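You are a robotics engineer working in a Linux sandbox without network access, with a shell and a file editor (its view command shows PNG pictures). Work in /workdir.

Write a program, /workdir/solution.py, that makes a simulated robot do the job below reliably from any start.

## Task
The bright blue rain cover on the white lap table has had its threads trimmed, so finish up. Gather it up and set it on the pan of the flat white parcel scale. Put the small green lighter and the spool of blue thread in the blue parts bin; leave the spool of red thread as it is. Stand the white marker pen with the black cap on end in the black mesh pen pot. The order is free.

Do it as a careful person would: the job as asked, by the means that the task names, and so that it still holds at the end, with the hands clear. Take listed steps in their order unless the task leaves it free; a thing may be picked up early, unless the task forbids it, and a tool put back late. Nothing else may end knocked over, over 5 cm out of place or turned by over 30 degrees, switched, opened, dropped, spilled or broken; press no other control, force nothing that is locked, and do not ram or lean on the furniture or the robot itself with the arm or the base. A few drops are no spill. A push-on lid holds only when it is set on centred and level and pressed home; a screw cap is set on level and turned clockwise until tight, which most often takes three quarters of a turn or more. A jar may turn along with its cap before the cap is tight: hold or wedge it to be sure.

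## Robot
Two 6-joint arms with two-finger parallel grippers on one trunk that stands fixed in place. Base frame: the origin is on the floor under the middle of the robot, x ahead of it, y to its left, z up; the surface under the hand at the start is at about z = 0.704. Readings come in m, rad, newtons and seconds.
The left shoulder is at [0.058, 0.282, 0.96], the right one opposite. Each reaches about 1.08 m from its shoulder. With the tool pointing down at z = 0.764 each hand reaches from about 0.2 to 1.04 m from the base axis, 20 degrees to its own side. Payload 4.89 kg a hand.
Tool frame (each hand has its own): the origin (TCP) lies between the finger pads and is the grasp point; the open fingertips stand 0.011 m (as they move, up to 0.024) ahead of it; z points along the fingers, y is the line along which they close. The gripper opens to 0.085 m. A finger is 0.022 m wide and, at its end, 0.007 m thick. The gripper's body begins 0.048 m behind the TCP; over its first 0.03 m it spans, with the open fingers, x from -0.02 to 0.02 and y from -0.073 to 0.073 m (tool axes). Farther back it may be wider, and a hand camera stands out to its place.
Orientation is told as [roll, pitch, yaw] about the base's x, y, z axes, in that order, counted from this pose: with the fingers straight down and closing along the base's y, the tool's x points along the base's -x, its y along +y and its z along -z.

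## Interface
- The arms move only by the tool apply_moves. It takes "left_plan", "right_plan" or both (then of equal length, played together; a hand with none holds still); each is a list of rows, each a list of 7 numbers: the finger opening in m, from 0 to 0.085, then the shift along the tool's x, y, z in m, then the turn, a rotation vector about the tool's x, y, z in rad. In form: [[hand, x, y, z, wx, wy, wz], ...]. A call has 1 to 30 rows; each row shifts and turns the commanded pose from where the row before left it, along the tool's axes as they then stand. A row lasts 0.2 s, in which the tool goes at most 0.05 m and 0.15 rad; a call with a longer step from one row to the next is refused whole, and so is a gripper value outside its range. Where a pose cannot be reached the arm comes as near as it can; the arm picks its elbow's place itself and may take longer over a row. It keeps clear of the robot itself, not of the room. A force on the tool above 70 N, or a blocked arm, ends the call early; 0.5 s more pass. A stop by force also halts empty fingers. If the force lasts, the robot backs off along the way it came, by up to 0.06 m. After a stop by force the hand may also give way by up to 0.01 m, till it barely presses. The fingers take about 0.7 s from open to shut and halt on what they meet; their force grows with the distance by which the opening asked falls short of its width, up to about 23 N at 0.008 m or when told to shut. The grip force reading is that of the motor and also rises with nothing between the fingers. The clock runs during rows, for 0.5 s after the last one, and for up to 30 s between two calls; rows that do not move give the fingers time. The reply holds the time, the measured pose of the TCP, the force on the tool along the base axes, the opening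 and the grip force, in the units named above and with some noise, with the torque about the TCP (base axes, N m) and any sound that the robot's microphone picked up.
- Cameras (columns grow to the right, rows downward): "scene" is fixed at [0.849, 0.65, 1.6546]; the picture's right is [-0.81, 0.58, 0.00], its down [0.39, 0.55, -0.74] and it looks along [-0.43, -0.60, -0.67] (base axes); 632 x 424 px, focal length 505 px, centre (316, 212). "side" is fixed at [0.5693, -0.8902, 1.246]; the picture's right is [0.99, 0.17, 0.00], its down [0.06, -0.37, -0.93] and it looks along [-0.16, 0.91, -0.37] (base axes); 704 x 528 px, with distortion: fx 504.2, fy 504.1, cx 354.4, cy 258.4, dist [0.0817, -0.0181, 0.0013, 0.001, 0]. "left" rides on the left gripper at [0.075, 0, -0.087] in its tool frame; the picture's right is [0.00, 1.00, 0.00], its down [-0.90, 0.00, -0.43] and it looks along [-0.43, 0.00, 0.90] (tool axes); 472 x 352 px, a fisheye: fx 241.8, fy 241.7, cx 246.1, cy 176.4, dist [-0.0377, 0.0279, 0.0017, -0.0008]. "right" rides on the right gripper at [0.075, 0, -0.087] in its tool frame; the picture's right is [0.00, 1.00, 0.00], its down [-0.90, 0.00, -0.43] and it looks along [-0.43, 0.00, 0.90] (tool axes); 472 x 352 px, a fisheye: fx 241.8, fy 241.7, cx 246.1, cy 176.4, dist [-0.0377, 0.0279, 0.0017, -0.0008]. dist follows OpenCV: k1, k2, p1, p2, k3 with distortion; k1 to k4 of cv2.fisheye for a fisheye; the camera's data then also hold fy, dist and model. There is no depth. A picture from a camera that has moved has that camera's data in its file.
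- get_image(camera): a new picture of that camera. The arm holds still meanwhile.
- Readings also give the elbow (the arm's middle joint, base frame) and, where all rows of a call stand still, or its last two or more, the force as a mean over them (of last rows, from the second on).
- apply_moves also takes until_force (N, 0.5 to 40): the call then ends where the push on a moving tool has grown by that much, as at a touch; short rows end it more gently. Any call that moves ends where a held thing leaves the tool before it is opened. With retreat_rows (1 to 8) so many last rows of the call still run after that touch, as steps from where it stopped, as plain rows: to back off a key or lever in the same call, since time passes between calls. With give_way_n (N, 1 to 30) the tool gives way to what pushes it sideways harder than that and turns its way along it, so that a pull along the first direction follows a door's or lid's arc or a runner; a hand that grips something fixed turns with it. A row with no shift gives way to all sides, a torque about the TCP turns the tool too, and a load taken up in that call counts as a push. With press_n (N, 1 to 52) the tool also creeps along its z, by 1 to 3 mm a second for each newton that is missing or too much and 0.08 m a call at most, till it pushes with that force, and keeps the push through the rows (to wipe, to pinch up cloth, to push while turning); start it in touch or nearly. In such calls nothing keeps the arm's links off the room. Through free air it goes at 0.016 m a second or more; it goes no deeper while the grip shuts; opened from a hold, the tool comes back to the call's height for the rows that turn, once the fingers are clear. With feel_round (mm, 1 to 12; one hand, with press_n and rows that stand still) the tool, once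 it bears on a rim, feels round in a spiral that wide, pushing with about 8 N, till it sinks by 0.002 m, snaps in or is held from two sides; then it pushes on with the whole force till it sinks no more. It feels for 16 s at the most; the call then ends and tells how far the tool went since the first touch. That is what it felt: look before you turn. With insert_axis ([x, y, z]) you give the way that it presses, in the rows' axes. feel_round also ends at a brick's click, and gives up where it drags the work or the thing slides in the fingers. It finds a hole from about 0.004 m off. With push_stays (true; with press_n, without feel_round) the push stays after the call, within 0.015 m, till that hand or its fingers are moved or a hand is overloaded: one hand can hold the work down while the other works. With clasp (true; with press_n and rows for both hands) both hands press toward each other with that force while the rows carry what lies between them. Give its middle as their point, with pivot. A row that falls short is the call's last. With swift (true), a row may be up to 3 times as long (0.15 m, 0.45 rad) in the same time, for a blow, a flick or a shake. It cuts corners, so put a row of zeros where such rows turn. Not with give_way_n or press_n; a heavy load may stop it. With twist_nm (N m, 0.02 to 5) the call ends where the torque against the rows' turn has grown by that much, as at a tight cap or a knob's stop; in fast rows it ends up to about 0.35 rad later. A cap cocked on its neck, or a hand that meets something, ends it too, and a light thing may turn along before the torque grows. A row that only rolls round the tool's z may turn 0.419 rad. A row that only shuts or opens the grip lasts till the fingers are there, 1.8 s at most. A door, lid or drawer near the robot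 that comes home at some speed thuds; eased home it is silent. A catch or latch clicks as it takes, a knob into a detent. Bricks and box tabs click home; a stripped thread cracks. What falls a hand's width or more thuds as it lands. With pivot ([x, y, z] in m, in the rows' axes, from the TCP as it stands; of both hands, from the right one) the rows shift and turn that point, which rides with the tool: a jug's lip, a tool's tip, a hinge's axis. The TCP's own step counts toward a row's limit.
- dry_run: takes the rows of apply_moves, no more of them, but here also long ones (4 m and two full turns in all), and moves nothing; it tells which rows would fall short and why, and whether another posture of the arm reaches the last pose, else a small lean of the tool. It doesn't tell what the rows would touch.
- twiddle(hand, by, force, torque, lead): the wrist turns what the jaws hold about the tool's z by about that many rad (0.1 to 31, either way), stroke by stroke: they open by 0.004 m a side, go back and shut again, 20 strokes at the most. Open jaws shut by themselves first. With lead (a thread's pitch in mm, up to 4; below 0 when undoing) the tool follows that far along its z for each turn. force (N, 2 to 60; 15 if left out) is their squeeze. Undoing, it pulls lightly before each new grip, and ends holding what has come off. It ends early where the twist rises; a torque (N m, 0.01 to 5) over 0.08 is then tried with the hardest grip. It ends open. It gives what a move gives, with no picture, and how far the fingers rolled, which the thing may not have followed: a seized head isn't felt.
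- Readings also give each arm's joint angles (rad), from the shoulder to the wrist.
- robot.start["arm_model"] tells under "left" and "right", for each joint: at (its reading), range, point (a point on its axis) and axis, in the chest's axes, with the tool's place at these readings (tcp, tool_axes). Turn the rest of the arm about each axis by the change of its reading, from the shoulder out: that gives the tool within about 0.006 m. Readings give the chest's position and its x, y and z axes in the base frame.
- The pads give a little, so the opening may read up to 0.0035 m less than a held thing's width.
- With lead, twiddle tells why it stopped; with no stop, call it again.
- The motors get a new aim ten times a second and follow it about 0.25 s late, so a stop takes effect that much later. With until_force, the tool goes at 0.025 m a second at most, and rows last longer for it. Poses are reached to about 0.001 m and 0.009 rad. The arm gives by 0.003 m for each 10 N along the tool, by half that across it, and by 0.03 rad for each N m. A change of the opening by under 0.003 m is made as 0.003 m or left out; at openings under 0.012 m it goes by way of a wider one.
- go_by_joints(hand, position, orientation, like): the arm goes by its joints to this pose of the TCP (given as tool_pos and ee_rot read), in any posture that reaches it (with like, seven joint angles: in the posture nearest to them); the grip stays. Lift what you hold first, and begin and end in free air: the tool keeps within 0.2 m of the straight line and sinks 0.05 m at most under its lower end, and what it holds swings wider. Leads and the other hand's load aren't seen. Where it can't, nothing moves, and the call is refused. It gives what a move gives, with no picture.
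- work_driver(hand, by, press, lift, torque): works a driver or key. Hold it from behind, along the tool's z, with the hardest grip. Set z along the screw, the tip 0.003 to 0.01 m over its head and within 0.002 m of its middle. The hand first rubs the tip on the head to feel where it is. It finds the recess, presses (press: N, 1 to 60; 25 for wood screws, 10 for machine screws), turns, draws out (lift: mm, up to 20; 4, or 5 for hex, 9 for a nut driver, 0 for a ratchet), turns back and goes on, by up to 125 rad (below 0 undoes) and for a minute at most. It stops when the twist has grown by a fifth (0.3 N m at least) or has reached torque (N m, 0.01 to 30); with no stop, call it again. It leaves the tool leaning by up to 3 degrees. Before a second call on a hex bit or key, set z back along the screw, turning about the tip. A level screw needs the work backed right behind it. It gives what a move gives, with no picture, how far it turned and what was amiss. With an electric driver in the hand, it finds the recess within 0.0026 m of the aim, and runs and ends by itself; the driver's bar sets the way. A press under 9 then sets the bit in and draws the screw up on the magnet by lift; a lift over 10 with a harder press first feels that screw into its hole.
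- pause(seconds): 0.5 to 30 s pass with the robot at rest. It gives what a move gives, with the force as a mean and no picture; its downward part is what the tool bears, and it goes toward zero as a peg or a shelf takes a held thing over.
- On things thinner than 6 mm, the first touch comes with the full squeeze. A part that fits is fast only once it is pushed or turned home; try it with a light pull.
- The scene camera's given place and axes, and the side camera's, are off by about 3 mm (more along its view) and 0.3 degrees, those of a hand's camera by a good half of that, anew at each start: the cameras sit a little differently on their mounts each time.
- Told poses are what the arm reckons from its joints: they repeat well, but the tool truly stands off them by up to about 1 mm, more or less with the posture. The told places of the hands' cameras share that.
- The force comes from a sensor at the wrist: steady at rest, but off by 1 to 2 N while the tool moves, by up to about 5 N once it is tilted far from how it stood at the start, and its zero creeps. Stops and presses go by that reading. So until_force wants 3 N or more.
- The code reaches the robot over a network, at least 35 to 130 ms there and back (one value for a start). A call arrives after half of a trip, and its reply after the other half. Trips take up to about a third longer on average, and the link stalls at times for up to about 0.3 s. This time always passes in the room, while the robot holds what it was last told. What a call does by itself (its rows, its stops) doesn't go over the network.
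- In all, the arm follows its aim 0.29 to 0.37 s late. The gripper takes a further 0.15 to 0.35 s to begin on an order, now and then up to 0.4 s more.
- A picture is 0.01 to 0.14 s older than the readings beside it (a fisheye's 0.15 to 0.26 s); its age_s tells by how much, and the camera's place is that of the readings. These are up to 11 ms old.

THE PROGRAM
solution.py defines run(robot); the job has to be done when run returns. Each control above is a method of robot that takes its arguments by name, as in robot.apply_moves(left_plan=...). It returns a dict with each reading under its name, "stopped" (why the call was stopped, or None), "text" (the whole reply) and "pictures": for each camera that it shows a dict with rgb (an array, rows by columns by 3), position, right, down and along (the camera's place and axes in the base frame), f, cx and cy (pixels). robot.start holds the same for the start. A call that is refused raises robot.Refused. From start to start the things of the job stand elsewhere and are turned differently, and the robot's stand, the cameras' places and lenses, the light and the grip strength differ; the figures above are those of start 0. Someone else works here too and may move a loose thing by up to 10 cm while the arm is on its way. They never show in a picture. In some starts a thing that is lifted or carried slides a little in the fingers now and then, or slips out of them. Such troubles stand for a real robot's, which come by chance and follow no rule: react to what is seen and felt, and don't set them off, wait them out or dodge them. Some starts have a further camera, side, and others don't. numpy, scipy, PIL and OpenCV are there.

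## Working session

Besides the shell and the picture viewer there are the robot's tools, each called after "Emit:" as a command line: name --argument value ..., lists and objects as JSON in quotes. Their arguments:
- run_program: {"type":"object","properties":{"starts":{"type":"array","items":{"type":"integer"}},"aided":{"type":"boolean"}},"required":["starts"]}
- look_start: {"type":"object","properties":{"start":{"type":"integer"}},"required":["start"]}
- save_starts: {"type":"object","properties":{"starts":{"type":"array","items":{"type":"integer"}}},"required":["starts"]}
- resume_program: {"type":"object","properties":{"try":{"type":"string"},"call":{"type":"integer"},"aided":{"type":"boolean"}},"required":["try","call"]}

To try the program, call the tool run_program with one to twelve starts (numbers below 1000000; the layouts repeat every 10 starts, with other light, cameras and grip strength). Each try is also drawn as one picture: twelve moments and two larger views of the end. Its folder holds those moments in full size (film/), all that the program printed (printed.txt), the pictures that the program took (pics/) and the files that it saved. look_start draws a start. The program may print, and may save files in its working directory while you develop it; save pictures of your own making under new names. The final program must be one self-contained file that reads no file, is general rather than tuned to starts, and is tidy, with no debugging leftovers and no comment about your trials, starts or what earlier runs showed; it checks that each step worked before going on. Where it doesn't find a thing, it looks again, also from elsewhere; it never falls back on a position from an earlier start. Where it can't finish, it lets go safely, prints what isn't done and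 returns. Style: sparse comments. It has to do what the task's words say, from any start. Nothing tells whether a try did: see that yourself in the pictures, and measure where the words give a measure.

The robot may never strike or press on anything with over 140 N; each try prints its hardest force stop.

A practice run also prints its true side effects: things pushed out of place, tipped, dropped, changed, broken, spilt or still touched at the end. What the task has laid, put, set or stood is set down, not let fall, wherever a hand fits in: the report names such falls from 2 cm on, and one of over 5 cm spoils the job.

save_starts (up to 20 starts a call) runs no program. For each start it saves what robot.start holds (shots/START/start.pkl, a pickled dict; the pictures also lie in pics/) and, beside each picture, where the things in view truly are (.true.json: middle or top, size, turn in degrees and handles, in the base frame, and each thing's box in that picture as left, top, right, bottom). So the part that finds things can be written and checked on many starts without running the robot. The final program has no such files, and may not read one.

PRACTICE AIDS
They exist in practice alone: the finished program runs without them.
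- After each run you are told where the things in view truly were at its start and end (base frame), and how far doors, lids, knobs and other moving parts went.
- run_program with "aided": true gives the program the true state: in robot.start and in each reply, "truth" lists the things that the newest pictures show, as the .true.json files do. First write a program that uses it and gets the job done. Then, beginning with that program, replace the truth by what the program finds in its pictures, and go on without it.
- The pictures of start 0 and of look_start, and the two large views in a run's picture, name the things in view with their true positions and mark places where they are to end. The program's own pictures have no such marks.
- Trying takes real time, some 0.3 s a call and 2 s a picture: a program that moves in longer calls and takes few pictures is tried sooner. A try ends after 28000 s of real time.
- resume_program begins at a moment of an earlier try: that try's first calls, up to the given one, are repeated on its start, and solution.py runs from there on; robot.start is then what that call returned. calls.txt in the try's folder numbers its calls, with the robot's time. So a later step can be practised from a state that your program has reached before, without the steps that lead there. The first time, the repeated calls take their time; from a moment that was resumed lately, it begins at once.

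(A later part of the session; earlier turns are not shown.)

```bash
cd /workdir; ls; cat build.sh; wc -l src/*; cat src/0_head.py src/1_see.py
```

```text
__pycache__
build.sh
dev
pics
runs
shots
solution.py
src
start0
#!/bin/bash
# ./build.sh [dev [extra files]] : src/*.py -> solution.py
cd /workdir; cat src/[0-9]*.py > solution.py
if [ "$1" = dev ]; then shift; cat dev/hook.py "$@" >> solution.py; fi
python3 -m py_compile solution.py && wc -l solution.py
   74 src/0_head.py
  377 src/1_see.py
   90 src/2_room.py
  163 src/3_arm.py
  552 src/4_job.py
 1256 total
"""Tidy the bench: lighter and blue spool into the bin, marker into the pot, cover onto the scale."""
from dataclasses import dataclass
from functools import partial
from itertools import combinations, product

import cv2
import numpy as np
from scipy import ndimage, optimize
from scipy.spatial.transform import Rotation

HANDS = ("left", "right")
SIDE = {"left": 1, "right": -1}
UP = np.array([0.0, 0.0, 1.0])
TOOL_DOWN = np.diag([-1.0, 1.0, -1.0])
CAMERA = np.array([0.075, 0.0, -0.087])
OPEN = 0.085
SURFACE = 0.704
AREA = ((0.15, 1.2), (-0.85, 0.85))

# Sizes of the things, in metres.
BIN_HALF, BIN_HIGH, BIN_LIP, BIN_FLOOR = (0.116, 0.0725), 0.124, 0.065, 0.007
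POT_RADIUS, POT_HIGH, POT_FLOOR = 0.039, 0.098, 0.007
PEN_HALF, PEN_RADIUS = 0.0675, 0.009
SPOOL_RADIUS, SPOOL_HIGH = 0.014, 0.043
SCALE_HALF, SCALE_HIGH, PAN_SHIFT = (0.11, 0.085), 0.018, 0.018


class Trouble(Exception):
    """A step did not work."""


def heading(yaw):
    return np.stack([np.cos(yaw), np.sin(yaw), np.zeros_like(yaw, dtype=float)], -1)


def bearing(v):
    return np.arctan2(v[..., 1], v[..., 0])


def wrap(angle):
    return (angle + np.pi) % (2 * np.pi) - np.pi


def turn(rotvec):
    return Rotation.from_rotvec(rotvec).as_matrix()


def ramp(value, low, high):
    return np.clip((value - low) / (high - low), 0, 1)


def apart(a, b):
    return float(np.hypot(a[0] - b[0], a[1] - b[1]))


def at_height(point, z):
    return np.array([point[0], point[1], z])


@dataclass
class Thing:
    """Where a thing is: the middle of its foot and the heading of its long axis."""
    kind: str
    foot: np.ndarray
    yaw: float = 0.0
    score: float = 0.0

    def world(self, local):
        return self.foot + np.asarray(local) @ turn(UP * self.yaw).T

    def local(self, points):
        return (np.asarray(points) - self.foot) @ turn(UP * self.yaw)


# ---------------------------------------------------------------- pictures

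def balanced(rgb):
    """The picture without its colour cast, judged from its nearly grey pixels."""
    rgb = rgb.astype(np.float32)
    some = rgb[::4, ::4].reshape(-1, 3)
    some = some[(some.mean(1) > 50) & (some.max(1) < 245)] + 1
    tint, cast = np.log(some / some.mean(1, keepdims=True)), np.zeros(3)
    for spread in (0.25, 0.12, 0.06):
        grey = tint[np.abs(tint - cast).max(1) < spread]
        if len(grey) > 200:
            cast = np.median(grey, 0)
    return rgb / np.exp(cast).astype(np.float32)


class View:
    """A picture as colour layers that can be read at points of the room; NaN where nothing is seen."""

    def __init__(self, pic, opening=OPEN):
        self.pic, self.eye = pic, np.asarray(pic["position"], float)
        self.axes = np.array([pic["right"], pic["down"], pic["along"]], float)
        self.fisheye = pic.get("model") == "fisheye"
        rgb = balanced(pic["rgb"])
        r, g, b = np.moveaxis(cv2.GaussianBlur(rgb, (0, 0), 0.6), -1, 0)
        depth, vivid = (b - g) / (b + 10), ramp((b - np.maximum(r, g)) / (b + 10), 0.52, 0.62)
        self.layers = {
            "colour": np.log(rgb + 12),
            "light": np.log(rgb.mean(2) + 15),
            "vivid": vivid,
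            "blue": ramp(depth, 0.2, 0.32) * ramp((g - r) / (b + 10), -0.03, 0.04) * (1 - vivid),
            "green": ramp((g - np.maximum(r, b)) / (g + 10), 0.08, 0.3),
            "pale": ramp(np.ptp([r, g, b], axis=0) / (g + 10), 0.3, 0.18),
            "red": ramp((r - np.maximum(g, b)) / (r + 10), 0.2, 0.45),
        }
        if self.fisheye:
            v, u = np.indices(r.shape)
            u, v = np.abs(u - pic["cx"]) / pic["f"], (v - pic["cy"]) / pic["f"]
            clear = (v < 0.12) | ((u < (opening / 2 - 0.004) / 0.135) & (v < 0.48)) | ((u > 0.56) & (v < 0.28))
            for layer in self.layers.values():
                layer[~clear | (np.hypot(u, v) > 1.0)] = np.nan

    def pixel(self, points):
        x, y, z = np.moveaxis(((points - self.eye) @ self.axes.T).astype(np.float32), -1, 0)
        k = [float(c) for c in self.pic.get("dist", np.zeros(5))]
        if self.fisheye:
            r = np.hypot(x, y) + 1e-9
            t = np.arctan2(r, z)
            s = t * t
            gain = t * (1 + s * (k[0] + s * (k[1] + s * (k[2] + s * k[3])))) / r
            u, v = x * gain, y * gain
        else:
            x, y = x / np.maximum(z, 1e-3), y / np.maximum(z, 1e-3)
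            s = np.minimum(x * x + y * y, 1.5)
            gain = 1 + s * (k[0] + s * (k[1] + s * k[4]))
            u = x * gain + 2 * k[2] * x * y + k[3] * (s + 2 * x * x)
            v = y * gain + k[2] * (s + 2 * y * y) + 2 * k[3] * x * y
        return np.stack([self.pic["cx"] - 0.5 + self.pic["f"] * u,
                         self.pic["cy"] - 0.5 + self.pic.get("fy", self.pic["f"]) * v], -1).astype(np.float32)

    def read(self, layer, points):
        uv = self.pixel(points)
        flat = uv.ndim < 3
        values = cv2.remap(self.layers[layer], uv.reshape(1, -1, 2) if flat else uv, None, cv2.INTER_LINEAR,
                           borderMode=cv2.BORDER_CONSTANT, borderValue=(np.nan,) * 3)
        return values[0] if flat else values


def grid(area, z, step):
    x, y = np.meshgrid(*(np.arange(low, high, step) for low, high in area), indexing="ij")
    return np.stack([x, y, np.full_like(x, z)], -1)


def around(point, radius):
    return (point[0] - radius, point[0] + radius), (point[1] - radius, point[1] + radius)


def middle(stack):
    """Median over the first axis of what is not NaN; zero where all is."""
    stack = np.sort(stack, 0)
    count = np.isfinite(stack).sum(0)[None]
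    low, high = (np.take_along_axis(stack, np.maximum(i, 0), 0)[0] for i in ((count - 1) // 2, count // 2))
    return np.nan_to_num((low + high) / 2)


def smooth(image, size):
    seen = np.isfinite(image)
    blurred = cv2.blur(np.nan_to_num(image), (size, size)) / (cv2.blur(seen.astype(np.float32), (size, size)) + 1e-6)
    return np.where(seen, blurred, np.nan).astype(np.float32)


def plan_view(views, layer, points):
    """What the views agree on in a level plane."""
    maps = [view.read(layer, points) for view in views]
    if layer == "light":
        size = int(0.35 / (points[1, 0, 0] - points[0, 0, 0]))
        maps = [m - smooth(m, size) for m in maps]
    return middle(np.array(maps))


def peaks(score, points, count, spacing):
    """The best separate places of a score map, as (index, point, score)."""
    score, found = score.copy(), []
    for _ in range(count):
        i = np.unravel_index(score.argmax(), score.shape)
        found.append((i, points[i], float(score[i])))
        score[np.linalg.norm(points - points[i], axis=-1) < spacing] = -np.inf
    return found


def polish(score, thing, size):
    """The thing at the nearby pose that has the best score."""
    def moved(d):
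        return Thing(thing.kind, thing.foot + [d[0], d[1], 0], thing.yaw + d[2] / size)

    best = optimize.minimize(lambda d: -score(moved(d)), np.zeros(3), method="Nelder-Mead",
                             options={"initial_simplex": np.vstack([np.zeros(3), 0.06 * size * np.eye(3)]),
                                      "xatol": 1e-4, "fatol": 1e-3, "maxfev": 200})
    thing = moved(best.x)
    thing.score = -float(best.fun)
    return thing


# ---------------------------------------------------------------- things

def slab(x, y, x0, x1, half, round_by=0.0):
    """Signed distance to a rectangle with rounded corners."""
    dx, dy = np.abs(x - (x0 + x1) / 2) - (x1 - x0) / 2 + round_by, np.abs(y) - half + round_by
    return np.hypot(np.maximum(dx, 0), np.maximum(dy, 0)) + np.minimum(np.maximum(dx, dy), 0) - round_by


@dataclass
class Pattern:
    """How a thing looks from above: patches (x0, x1, y, half width, rounding, value) on one layer."""
    layer: str
    height: float
    half: tuple
    patches: list
    step: float
    turns: np.ndarray
    faint: float = 0.1

    def paint(self, x, y, soft):
        image = np.zeros(x.shape)
        for x0, x1, y0, half, round_by, value in self.patches:
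            image += (value - image) * ramp(slab(x, y - y0, x0, x1, half, round_by), soft, -soft)
        return image

    def scan(self, image, yaw):
        """Correlation with a plan view at every place, for one heading."""
        n = int(np.hypot(*self.half) / self.step) + 1
        x, y, _ = np.moveaxis(grid([(-n, n + 1)] * 2, 0, 1) * self.step @ turn(UP * yaw), -1, 0)
        window = (np.abs(x) < self.half[0]) & (np.abs(y) < self.half[1])
        model = self.paint(x, y, self.step)
        model = (model - model[window].mean()) / model[window].std()
        weight = window / window.sum()
        spread = cv2.filter2D(image ** 2, -1, weight) - cv2.filter2D(image, -1, weight) ** 2
        return cv2.filter2D(image, -1, weight * model) / np.sqrt(np.maximum(spread, 0) + self.faint ** 2)

    def fit(self, views, thing):
        local = grid([(-h, h) for h in self.half], self.height, self.step / 2).reshape(-1, 3)
        model = self.paint(local[:, 0], local[:, 1], 0.0015)

        def score(pose):
            scores = []
            for view in views:
                values = view.read(self.layer, pose.world(local))
                seen = np.isfinite(values)
                if seen.mean() > 0.8:
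                    a, b = values[seen] - values[seen].mean(), model[seen] - model[seen].mean()
                    scores.append((a * b).mean() / b.std() / np.hypot(a.std(), self.faint))
            return np.mean(sorted(scores)[len(scores) // 3:]) if scores else 0.0

        return polish(score, thing, self.half[0])


HALF_TURN, FULL_TURN = np.radians(np.arange(0, 180, 7.5)), np.radians(np.arange(0, 360, 7.5))
PATTERNS = {
    "lighter": Pattern("green", 0.01, (0.047, 0.026), [(-0.033, 0.033, 0, 0.012, 0, 1)], 0.003, HALF_TURN),
    "marker": Pattern("light", PEN_RADIUS, (0.075, 0.018),
                      [(-0.0675, 0.0675, 0, 0.009, 0, -0.9), (-0.0595, 0.02, 0, 0.0085, 0, 1)], 0.0025, FULL_TURN, 0.15),
    "scale": Pattern("light", SCALE_HIGH, (0.128, 0.103),
                     [(-0.11, 0.11, 0, 0.085, 0.02, 1), (-0.099, -0.074, 0, 0.03, 0, 0.2),
                      (-0.095, -0.077, -0.055, 0.009, 0.009, -1)], 0.005, FULL_TURN),
    "spool": Pattern("light", SPOOL_HIGH, (0.019, 0.019),
                     [(-0.014, 0.014, 0, 0.014, 0.014, 1), (-0.0035, 0.0035, 0, 0.0035, 0.0035, -0.5)], 0.002, [0.0]),
    "lying spool": Pattern("blue", SPOOL_RADIUS, (0.03, 0.025), [(-0.018, 0.018, 0, 0.0125, 0, 1)], 0.002, HALF_TURN),
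    "bin": Pattern("blue", BIN_HIGH / 2, (0.16, 0.12), [(-0.116, 0.116, 0, 0.075, 0, 1)], 0.008, HALF_TURN),
}


def find_pattern(kind, views, area, floor, count=3):
    pattern = PATTERNS[kind]
    points = grid(area, floor + pattern.height, pattern.step)
    image = plan_view(views, pattern.layer, points)
    scores = np.array([pattern.scan(image, yaw) for yaw in pattern.turns])
    return [Thing(kind, at_height(point, floor), float(pattern.turns[scores[:, i, j].argmax()]), score)
            for (i, j), point, score in peaks(scores.max(0), points, count, pattern.half[0])]


def find_flat(kind, views, area, floor):
    return [PATTERNS[kind].fit(views, thing) for thing in find_pattern(kind, views, area, floor)]


def bin_outline(view, thing):
    """The bin's walls and floor, drawn into a view."""
    (l, w), h = BIN_HALF, BIN_HIGH
    faces = [[(-l, s * w, 0), (l, s * w, 0), (l, s * w, h), (-l, s * w, h)] for s in (-1, 1)]
    faces += [[(x, -w, 0), (x, w, 0), (x, w, top), (x, -w, top)] for x, top in ((-l, h), (l, BIN_LIP))]
    faces += [[(l, s * w, 0), (l, s * (w - 0.009), 0), (l, s * (w - 0.009), h), (l, s * w, h)] for s in (-1, 1)]
    faces += [[(-l, -w, 0), (l, -w, 0), (l, w, 0), (-l, w, 0)]]
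    faces = np.array(faces)
    edges = np.linspace(faces, np.roll(faces, -1, 1), 6, endpoint=False, axis=2).reshape(len(faces), -1, 3)
    rows, columns = view.layers["blue"].shape
    image = np.zeros((2 * rows, 2 * columns), np.uint8)
    for polygon in np.clip(view.pixel(thing.world(edges)), -1500, 1500):
        cv2.fillPoly(image, [np.round(16 * (2 * polygon + 0.5)).astype(np.int32)], 255, shift=4)
    return cv2.resize(image, (columns, rows), interpolation=cv2.INTER_AREA).astype(np.float32) / 255


def find_bin(views, area, floor):
    guess = find_pattern("bin", views, area, floor, 1)[0]
    masks = []
    for view in views:
        blue = view.layers["blue"]
        near = cv2.dilate(bin_outline(view, guess), np.ones((31, 31))) > 0
        solid = ndimage.binary_erosion(ndimage.binary_fill_holes(blue > 0.5))
        near &= np.isfinite(blue)
        if near.sum() > 1500:
            masks.append((view, near, np.maximum(blue, solid)[near]))

    def overlap(pose):
        pairs = [(bin_outline(view, pose)[near], blue) for view, near, blue in masks]
        return np.mean([(a * b).sum() / (np.maximum(a, b).sum() + 1) for a, b in pairs]) if pairs else 0.0

    return [polish(overlap, Thing("bin", guess.foot, guess.yaw + i * np.pi / 2), 0.12) for i in range(4)]


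def roundness(image, radius, step):
    """How well the edges of a plan view follow a circle about each place."""
    gx, gy = np.gradient(cv2.GaussianBlur(image, (0, 0), 0.7))
    along, across, energy = (cv2.GaussianBlur(np.nan_to_num(part), (0, 0), 0.9)
                             for part in (gx * gx - gy * gy, 2 * gx * gy, gx * gx + gy * gy))
    n = int(radius / step) + 4
    x, y = np.indices((2 * n + 1,) * 2) - n
    ring, angle = ramp(np.abs(np.hypot(x, y) - radius / step), 1.5, 0.5), 2 * np.arctan2(y, x)
    ring /= ring.sum()
    return (cv2.filter2D(along / (energy + 4e-4), -1, ring * np.cos(angle))
            + cv2.filter2D(across / (energy + 4e-4), -1, ring * np.sin(angle)))


def find_pot(views, area, floor):
    """The pot shows as two equal circles, the rim right over the bottom."""
    step, marks = 0.002, []
    for height in (POT_HIGH - 0.001, POT_FLOOR):
        points, total, count = grid(area, floor + height, step), 0.0, 0.0
        for view in views:
            image = view.read("light", points)
            total = total + roundness(image, POT_RADIUS - 0.001, step)
            count = count + cv2.blur(np.isfinite(image).astype(np.float32), (41, 41))
        marks.append(np.maximum(total, 0) / np.maximum(count, min(2, len(views))))
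    score = np.sqrt(marks[0] * (marks[0] + 2 * ndimage.maximum_filter(marks[1], 3)) / 3)
    return [Thing("pot", at_height(point, floor), 0.0, value) for _, point, value in peaks(score, points, 3, 0.05)]


def thread_spots(colour, views, area, floor):
    """Small spots of a thread's colour that stay put from view to view."""
    points = grid(area, floor + SPOOL_RADIUS, 0.003)
    total, weight = 0.0, 0.5
    for view in views:
        image = view.read(colour, points)
        ray = points - view.eye
        slant = ramp(np.hypot(ray[..., 0], ray[..., 1]) / np.abs(ray[..., 2]), 0.2, 0.6)
        spot = np.nan_to_num(smooth(image, 4) - 1.5 * smooth(image, 25))
        total = total + np.maximum(spot, -0.2)
        weight = weight + np.isfinite(image) * np.maximum(slant, spot)
    return [point for _, point, _ in peaks(total / weight, points, 5, 0.05)]


def level(views, layer, thing, local):
    """The usual value of a layer on some points of a thing."""
    return float(middle(np.array([view.read(layer, thing.world(local)) for view in views]).ravel()))


def find_spool(colour, views, area, floor):
    """A standing spool is a white disc over coloured thread; a fallen one is thread between white ends."""
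    spots, found = thread_spots(colour, views, area, floor), []
    tops = find_pattern("spool", views, area, floor)
    tops += [find_pattern("spool", views, around(spot, 0.03), floor, 1)[0] for spot in spots]
    for top in tops:
        spool, shown = PATTERNS["spool"].fit(views, top), []
        for view in views:
            front = spool.foot + 0.012 * heading(bearing(view.eye - spool.foot))
            side = view.read(colour, front + np.outer(np.arange(0.004, 0.036, 0.003), UP))
            if np.isfinite(side).all():
                shown.append(np.sort(side)[-4:].mean())
        spool.score *= ramp(max(shown, default=0), 0.1, 0.4)
        found.append(spool)
    for spot in spots if colour == "blue" else ():
        spool = PATTERNS["lying spool"].fit(views, find_pattern("lying spool", views, around(spot, 0.04), floor, 1)[0])
        thread = level(views, "light", spool, [(x, 0, 0.024) for x in (-0.01, 0, 0.01)])
        ends = [max(level(views, "light", spool, [(end * x, y, 0.024) for y in (-0.005, 0, 0.005)])
                    for x in (0.018, 0.02, 0.022)) for end in (-1, 1)]
        spool.score *= 0.9 * ramp(min(ends) - thread, 0.1, 0.4)
        found.append(spool)
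    return found


def find_marker(views, area, floor):
    """A white barrel, lighter than what lies on both sides, between a black cap and a black tail."""
    found = [PATTERNS["marker"].fit(views, thing) for thing in find_pattern("marker", views, area, floor, 5)]
    for pen in found:
        def light(x0, x1, y=0.0):
            return level(views, "light", pen, [(x, y, PEN_RADIUS) for x in np.linspace(x0, x1, 9)])

        barrel, cap = light(-0.052, 0.013), light(0.027, 0.06)
        tail = min(light(x, x) for x in np.arange(-0.072, -0.057, 0.002))
        sides = max(light(-0.052, 0.013, y) for y in (-0.016, 0.016))
        proof = min(ramp(barrel - cap, 0.4, 0.7), ramp(barrel - tail, 0.2, 0.5), ramp(barrel - sides, 0.04, 0.2))
        pen.score *= 0.6 + 0.4 * proof * (tail > 0)
    return found


def cover_patches(views, area, z):
    """The cover-blue patches that the views agree on in a level plane, each as its points."""
    points = grid(area, z, 0.005)
    maps = np.array([view.read("vivid", points) for view in views])
    share = np.nansum(maps, 0) / np.maximum(np.isfinite(maps).sum(0), min(3, len(views)))
    blue = ndimage.binary_fill_holes(ndimage.binary_closing(share > 0.55, iterations=3))
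    labels, count = ndimage.label(ndimage.binary_opening(blue, iterations=2))
    return [patch for patch in (points[labels == i + 1] for i in range(count)) if len(patch) > 150]


def lies_in_bin(name, view, box):
    """Whether the green of the lighter or the white of a spool shows on the bin's floor."""
    points = box.world(grid([(0.012 - h, h - 0.012) for h in BIN_HALF], BIN_FLOOR + 0.015, 0.002))
    share = (BIN_HIGH - BIN_FLOOR - 0.015) / (view.eye[2] - points[..., 2:])
    in_sight = (np.abs(box.local(points + share * (view.eye - points))[..., :2]) < np.array(BIN_HALF) - 0.004).all(-1)
    if name == "lighter":
        shown = view.read("green", points) > 0.4
    else:
        light = view.read("light", points)
        shown = (view.read("pale", points) > 0.5) & (light > middle(light.ravel()) + 0.35)
    return (shown & in_sight).sum() * 0.002 ** 2 > (4e-4 if name == "lighter" else 6e-5)


def stands_in_pot(views, pot):
    """Whether a white barrel rises from the pot's bottom, the same in all views."""
    spots = grid([(-0.032, 0.033)] * 2, 0, 0.004).reshape(-1, 3)
    spots = spots[np.linalg.norm(spots, axis=1) < 0.032]
    feet, tops = np.repeat(spots, len(spots), 0) + POT_FLOOR * UP, np.tile(spots, (len(spots), 1)) + POT_HIGH * UP
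    lines = pot.world(np.linspace(feet, tops, 11, axis=1)[:, 2:]).reshape(len(spots), -1, 3)
    worst = np.inf
    for view in views:
        across = np.cross(lines - view.eye, np.repeat(tops - feet, 9, 0).reshape(lines.shape))
        across *= 0.014 / (np.linalg.norm(across, axis=-1, keepdims=True) + 1e-9)
        ridge = view.read("light", lines) - np.maximum(*(view.read("light", lines + s * across) for s in (-1, 1)))
        worst = np.minimum(worst, np.nan_to_num(ridge).reshape(-1, 9))
    return np.sort(worst, 1)[:, -5:].mean(1).max() > 0.2


FINDERS = {
    "scale": (partial(find_flat, "scale"), 0.65),
    "bin": (find_bin, 0.75),
    "pot": (find_pot, 0.48),
    "lighter": (partial(find_flat, "lighter"), 0.74),
    "spool": (partial(find_spool, "blue"), 0.55),
    "red spool": (partial(find_spool, "red"), 0.45),
    "marker": (find_marker, 0.62),
}


def find(name, views, area, floor, slack=0.0):
    """The likely places of a thing, best first."""
    finder, enough = FINDERS[name]
    return sorted((t for t in finder(views, area, floor) if t.score >= enough - slack), key=lambda t: -t.score)
```

```bash
cd /workdir; cat src/2_room.py src/3_arm.py
```

```text
# ---------------------------------------------------------------- the room

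def surface_points(views):
    """Points of textured surfaces, from a sweep of level planes through the views."""
    heights = SURFACE + np.arange(-0.06, 0.44, 0.01)
    points, match = np.array([grid(AREA, z, 0.005) for z in heights], np.float32), []
    for plane in points:
        total, squares, count = 0.0, 0.0, 0.0
        for view in views:
            image = view.read("colour", plane)
            seen = cv2.erode(np.isfinite(image[..., 0]).astype(np.float32), np.ones((7, 7)))
            image = cv2.GaussianBlur(np.nan_to_num(image), (0, 0), 0.7)
            image -= cv2.blur(image, (7, 7))
            energy = np.einsum("ijk,ijk->ij", image, image)
            gain = seen / np.sqrt(cv2.blur(energy, (7, 7)) + 0.004)
            total, squares, count = total + image * gain[..., None], squares + energy * gain ** 2, count + seen
        pairs = np.einsum("ijk,ijk->ij", total, total) - squares
        match.append(cv2.blur(pairs, (7, 7)) / (count * (count - 1) + 12))
    match = np.array(match)
    points, match = points[match > 0.15], match[match > 0.15]
    votes, vetoes = np.zeros(len(points)), np.zeros(len(points))
    for view in views:
        shape = view.layers["light"].shape
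        u, v = np.clip(view.pixel(points).astype(int), 0, np.array(shape[::-1]) - 1).T
        seen = np.isfinite(view.layers["light"][v, u]) & (u > 0) & (v > 0)
        best = np.zeros(shape, np.float32)
        np.maximum.at(best, (v, u), match)
        best = cv2.dilate(best, np.ones((3, 3)))[v, u]
        votes += seen & (match > 0.8 * best)
        vetoes += seen & (match <= 0.8 * best)
    return points[(votes >= 4) & (votes >= vetoes)]


def commonest(heights, default):
    if len(heights) < 50:
        return default
    values, counts = np.unique(heights, return_counts=True)
    return float(heights[np.abs(heights - values[counts.argmax()]) < 0.015].mean())


# Solids of the things as (x0, x1, y, half width, rounding, top).
SOLIDS = {
    "bin": [(-0.117, 0.117, y, 0.003, 0, BIN_HIGH) for y in (-0.072, 0.072)]
           + [(0.111, 0.117, y, 0.006, 0, BIN_HIGH) for y in (-0.068, 0.068)]
           + [(-0.118, -0.105, 0, 0.075, 0, BIN_HIGH), (0.11, 0.118, 0, 0.075, 0, BIN_LIP)],
    "pot": [(-0.04, 0.04, 0, 0.04, 0.04, POT_HIGH)],
    "scale": [(-0.11, 0.11, 0, 0.085, 0.02, SCALE_HIGH)],
    "lighter": [(-0.048, 0.048, 0, 0.012, 0, 0.012)],
    "marker": [(-PEN_HALF, PEN_HALF, 0, PEN_RADIUS, 0, 2 * PEN_RADIUS)],
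    "spool": [(-0.014, 0.014, 0, 0.014, 0.014, SPOOL_HIGH)],
    "lying spool": [(-0.022, 0.022, 0, 0.014, 0, 2 * SPOOL_RADIUS)],
    "standing marker": [(-0.05, 0.05, 0, 0.05, 0.05, 0.145)],
    "heap": [(-0.085, 0.085, 0, 0.085, 0.085, 0.08)],
}


class Room:
    """The heights of bench and lap table, the tall clutter and the things that were found."""

    def __init__(self, views):
        points = surface_points(views)
        z = points[:, 2]
        self.floor = commonest(z[z < SURFACE + 0.08], SURFACE) - 0.003
        self.shelf = commonest(z[z > self.floor + 0.15], self.floor + 0.25)
        self.things = {}
        self.corner = np.array([AREA[0][0] - 0.3, AREA[1][0] - 0.1, self.floor])
        tall = np.round((points[z > self.floor + 0.14] - self.corner) / 0.01).astype(int)
        count = np.zeros((150, 190, 70), np.float32)
        np.add.at(count, tuple(tall.T), 1)
        solid = (count > 0) & (ndimage.uniform_filter(count, 3) * 27 > 14)
        solid = np.logical_or.accumulate(solid[..., ::-1], 2)[..., ::-1]
        self.field = 0.01 * (ndimage.distance_transform_edt(~solid) - ndimage.distance_transform_edt(solid))
        self.tall = points[z > self.floor + 0.14]

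    def clutter_gap(self, points, radii):
        cells = np.moveaxis((points - self.corner) / 0.01, -1, 0)
        return (ndimage.map_coordinates(self.field, cells, order=1, mode="nearest") - radii).min(-1)

    def thing_gap(self, points, radii, ignore=()):
        gap = np.full(points.shape[:-2], 1.0)
        for name, thing in self.things.items():
            if name not in ignore:
                x, y, z = np.moveaxis(thing.local(points), -1, 0)
                for x0, x1, y0, half, round_by, top in SOLIDS[thing.kind]:
                    out, over = slab(x, y - y0, x0, x1, half, round_by), z - top
                    away = np.hypot(np.maximum(out, 0), np.maximum(over, 0)) + np.minimum(np.maximum(out, over), 0)
                    gap = np.minimum(gap, (away - radii).min(-1))
        return gap


# ---------------------------------------------------------------- the arms

def attitude(yaw, lean=0.0, toward=None):
    """Tool axes, turned by yaw from the start pose, then with the fingertips leaning toward a heading."""
    yaw, lean, toward = np.broadcast_arrays(yaw, lean, yaw if toward is None else toward)
    return turn(lean[..., None] * heading(toward - np.pi / 2)) @ turn(yaw[..., None] * UP) @ TOOL_DOWN


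def tip(opening):
    """How far the fingertips stand ahead of the TCP."""
    return 0.024 - 2.3 * (opening - 0.01) ** 2


def tcp_height(axes, opening):
    """Height of the TCP over a surface that the fingertips touch."""
    return tip(opening) * -axes[..., 2, 2] + 0.011 * np.abs(axes[..., 2, 0]) \
        + (opening / 2 + 0.007) * np.abs(axes[..., 2, 1])


def hand_balls(opening):
    """The hand as balls (x, y, z, radius) in the tool's axes."""
    balls = [(0, 0, z, 0.04) for z in (-0.125, -0.15, -0.18)] + [(0, 0, z, 0.052) for z in (-0.21, -0.25, -0.28)]
    balls += [(0.08, 0, -0.097, 0.023), (0.052, 0, -0.112, 0.009), (-0.042, 0, -0.092, 0.019), (-0.042, 0, -0.108, 0.019)]
    for s in (-1, 1):
        balls += [(x, s * (opening / 2 + 0.004), tip(opening) - z, 0.005) for x in (-0.007, 0.007) for z in (0.005, 0.02)]
        balls += [(0, s * (opening / 2 + 0.018), tip(opening) - 0.049, 0.013), (0, s * 0.018, -0.072, 0.023),
                  (0, s * (0.04 + 0.3 * opening), -0.048, 0.01),
                  (0, s * (0.058 + 0.05 * opening), -0.063 - 0.25 * opening, 0.007)]
    return np.array(balls)


class Arm:
    """One arm: its geometry, its readings and its moves. A pose is (position, axes) of the TCP."""

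    def __init__(self, robot, name):
        self.robot, self.name, self.reply = robot, name, robot.start
        self.order, self.load, self.hanging = OPEN, np.zeros((0, 4)), np.zeros((0, 4))
        model = robot.start["arm_model"][name]
        point, across = np.array(model["point"]), np.array(model["axis"][1])
        self.base = point[0] + robot.start["chest position"]
        self.offsets = (point - point[0]) @ across
        flat = point - np.outer(self.offsets, across)
        self.upper, self.fore = np.linalg.norm(flat[[3, 4]] - flat[[1, 3]], axis=1)
        self.wrist = abs((point[6] - point[4]) @ model["axis"][5])
        self.hand = (model["tcp"] - point[5]) @ np.array(model["tool_axes"])[:, 2]
        self.limits = np.array(model["range"])[[1, 3, 4]]

    @property
    def pose(self):
        axes = Rotation.from_euler("xyz", self.reply[f"{self.name}_ee_rot"]).as_matrix() @ TOOL_DOWN
        return np.array(self.reply[f"{self.name}_tool_pos"]), axes

    @property
    def opening(self):
        return self.reply[f"{self.name}_grip_width"]

    def facing(self, point):
        """Heading of the arm's plane when the wrist is at a point."""
        v = point - self.base
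        return bearing(v) - np.arcsin(np.clip(self.offsets[6] / np.hypot(v[..., 0], v[..., 1]), -1, 1))

    def posture(self, position, axes):
        """For poses: how far (rad) they stay from the joints' ends, and the links as balls."""
        centre = position - self.hand * axes[..., 2]
        angle = self.facing(centre)
        ahead, across = heading(angle), heading(angle + np.pi / 2)
        link = np.cross(axes[..., 2], across)
        bent = np.linalg.norm(link, axis=-1)
        link /= bent[..., None] + 1e-9
        wrist = centre - self.wrist * link
        out, up = ((wrist - self.base) * ahead).sum(-1), wrist[..., 2] - self.base[2]
        cosine = (out ** 2 + up ** 2 - self.upper ** 2 - self.fore ** 2) / (2 * self.upper * self.fore)
        bend = np.arccos(np.clip(cosine, -1, 1))
        lift = np.arctan2(out, up) - np.arctan2(self.fore * np.sin(bend), self.upper + self.fore * np.cos(bend))
        nod = lift + bend + np.pi / 2 - np.arctan2((link * ahead).sum(-1), link[..., 2])
        roll = np.arccos(np.clip(-(axes[..., 0] * link).sum(-1), -1, 1))
        room = [np.minimum(q - low, high - q) for q, (low, high) in zip((lift, bend, nod), self.limits)]
        slack = np.min(room + [2.95 - roll, bent - 0.2, 5 * (((centre - self.base) * ahead).sum(-1) - 0.09)], 0)
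        elbow = self.base + self.upper * (np.sin(lift)[..., None] * ahead + np.cos(lift)[..., None] * UP)
        end = wrist + (self.offsets[3] - self.offsets[6]) * across
        balls = [self.base + t * (elbow - self.base) + self.offsets[1] * across for t in (0.6, 0.8, 1)]
        balls += [(1 - t) * (elbow + self.offsets[3] * across) + t * end for t in np.linspace(0, 1, 6)]
        return slack, np.stack(balls + [wrist, (wrist + end) / 2], -2)

    def balls(self, position, axes, opening, load=None):
        """Centres and radii of links, hand and load at poses."""
        local = np.vstack([hand_balls(opening), self.load if load is None else load])
        links = self.posture(position, axes)[1]
        centres = [links, position[..., None, :] + local[:, :3] @ np.swapaxes(axes, -1, -2),
                   position[..., None, :] + self.hanging[:, :3]]
        return np.concatenate(centres, -2), np.concatenate([np.full(links.shape[-2], 0.06), local[:, 3], self.hanging[:, 3]])

    def within_reach(self, position, axes):
        """The position, drawn in toward the shoulder or out from it as far as needed."""
        out = heading(bearing(position - self.base))
        for shift in sorted(np.arange(-0.5, 0.25, 0.01), key=abs):
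            if self.posture(position + shift * out, axes)[0] > 0.25:
                return position + shift * out
        return position

    def between(self, a, b, shares):
        """Poses on the way from a to b that keep the wrist from winding up."""
        ends = []
        for position, axes in (a, b):
            swing = np.cross(-UP, axes[:, 2])
            swing *= np.arccos(np.clip(-axes[2, 2], -1, 1)) / (np.linalg.norm(swing) + 1e-9)
            facing = self.facing(position - self.hand * axes[:, 2])
            ends.append([*position, *swing, facing + wrap(bearing(-(turn(-swing) @ axes)[:, 0]) - facing)])
        ends = np.array(ends)
        mixed = ends[0] + np.outer(shares, ends[1] - ends[0])
        return mixed[:, :3], turn(mixed[:, 3:6]) @ turn(np.outer(mixed[:, 6], UP)) @ TOOL_DOWN

    def rows(self, a, b, shares, opening=None):
        positions, axes = self.between(a, b, shares)
        shifts = np.einsum("nji,nj->ni", axes[:-1], np.diff(positions, axis=0))
        turns = Rotation.from_matrix(np.swapaxes(axes[:-1], 1, 2) @ axes[1:]).as_rotvec()
        return np.column_stack([np.full(len(shifts), self.order if opening is None else opening), shifts, turns])

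    def eased_rows(self, goal, step=0.048, at_least=2):
        rough = self.rows(self.pose, goal, np.linspace(0, 1, 21))
        longest = max(np.linalg.norm(rough[:, 1:4], axis=1).max() / step, np.linalg.norm(rough[:, 4:], axis=1).max() / 0.14)
        t = np.linspace(0, 1, max(at_least, int(20 * 1.5 * longest) + 1) + 1)
        return self.rows(self.pose, goal, t * t * (3 - 2 * t))

    def play(self, rows, **options):
        """Runs rows and tells why they were stopped, if they were."""
        for i in range(0, len(rows), 30):
            self.reply = self.robot.apply_moves(**{f"{self.name}_plan": np.asarray(rows)[i:i + 30].tolist()}, **options)
            if self.reply["stopped"]:
                return self.reply["stopped"]
        return None

    def move(self, position, axes=None):
        goal = np.asarray(position), self.pose[1] if axes is None else axes
        stopped = self.play(self.eased_rows(goal, 0.048 if self.order > 0.01 else 0.035))
        if stopped or np.linalg.norm(self.pose[0] - goal[0]) > 0.015:
            raise Trouble(f"the {self.name} hand did not arrive: {stopped or 'out of reach'}")

    def feel(self, position, axes=None, force=4.0):
        """Goes slowly toward a place and tells whether it touched something on the way."""
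        goal = np.asarray(position), self.pose[1] if axes is None else axes
        count = int(np.linalg.norm(goal[0] - self.pose[0]) / 0.005) + 2
        return bool(self.play(self.rows(self.pose, goal, np.linspace(0, 1, count + 1)), until_force=force))

    def fingers(self, opening):
        self.order = opening
        self.play([[opening, 0, 0, 0, 0, 0, 0]] * 2)
        return self.opening

    def can_follow(self, poses, opening):
        """Asks the robot whether it gets through these poses without meeting itself."""
        poses = [self.pose] + list(poses)
        shares = np.linspace(0, 1, min(5, 30 // (len(poses) - 1)) + 1)
        rows = np.vstack([self.rows(a, b, shares, opening) for a, b in zip(poses, poses[1:])])
        try:
            return "fall short" not in self.robot.dry_run(**{f"{self.name}_plan": rows.tolist()})["text"]
        except self.robot.Refused:
            return False

    def picture(self):
        return View(self.robot.get_image(camera=self.name)["pictures"][self.name], self.opening)
```

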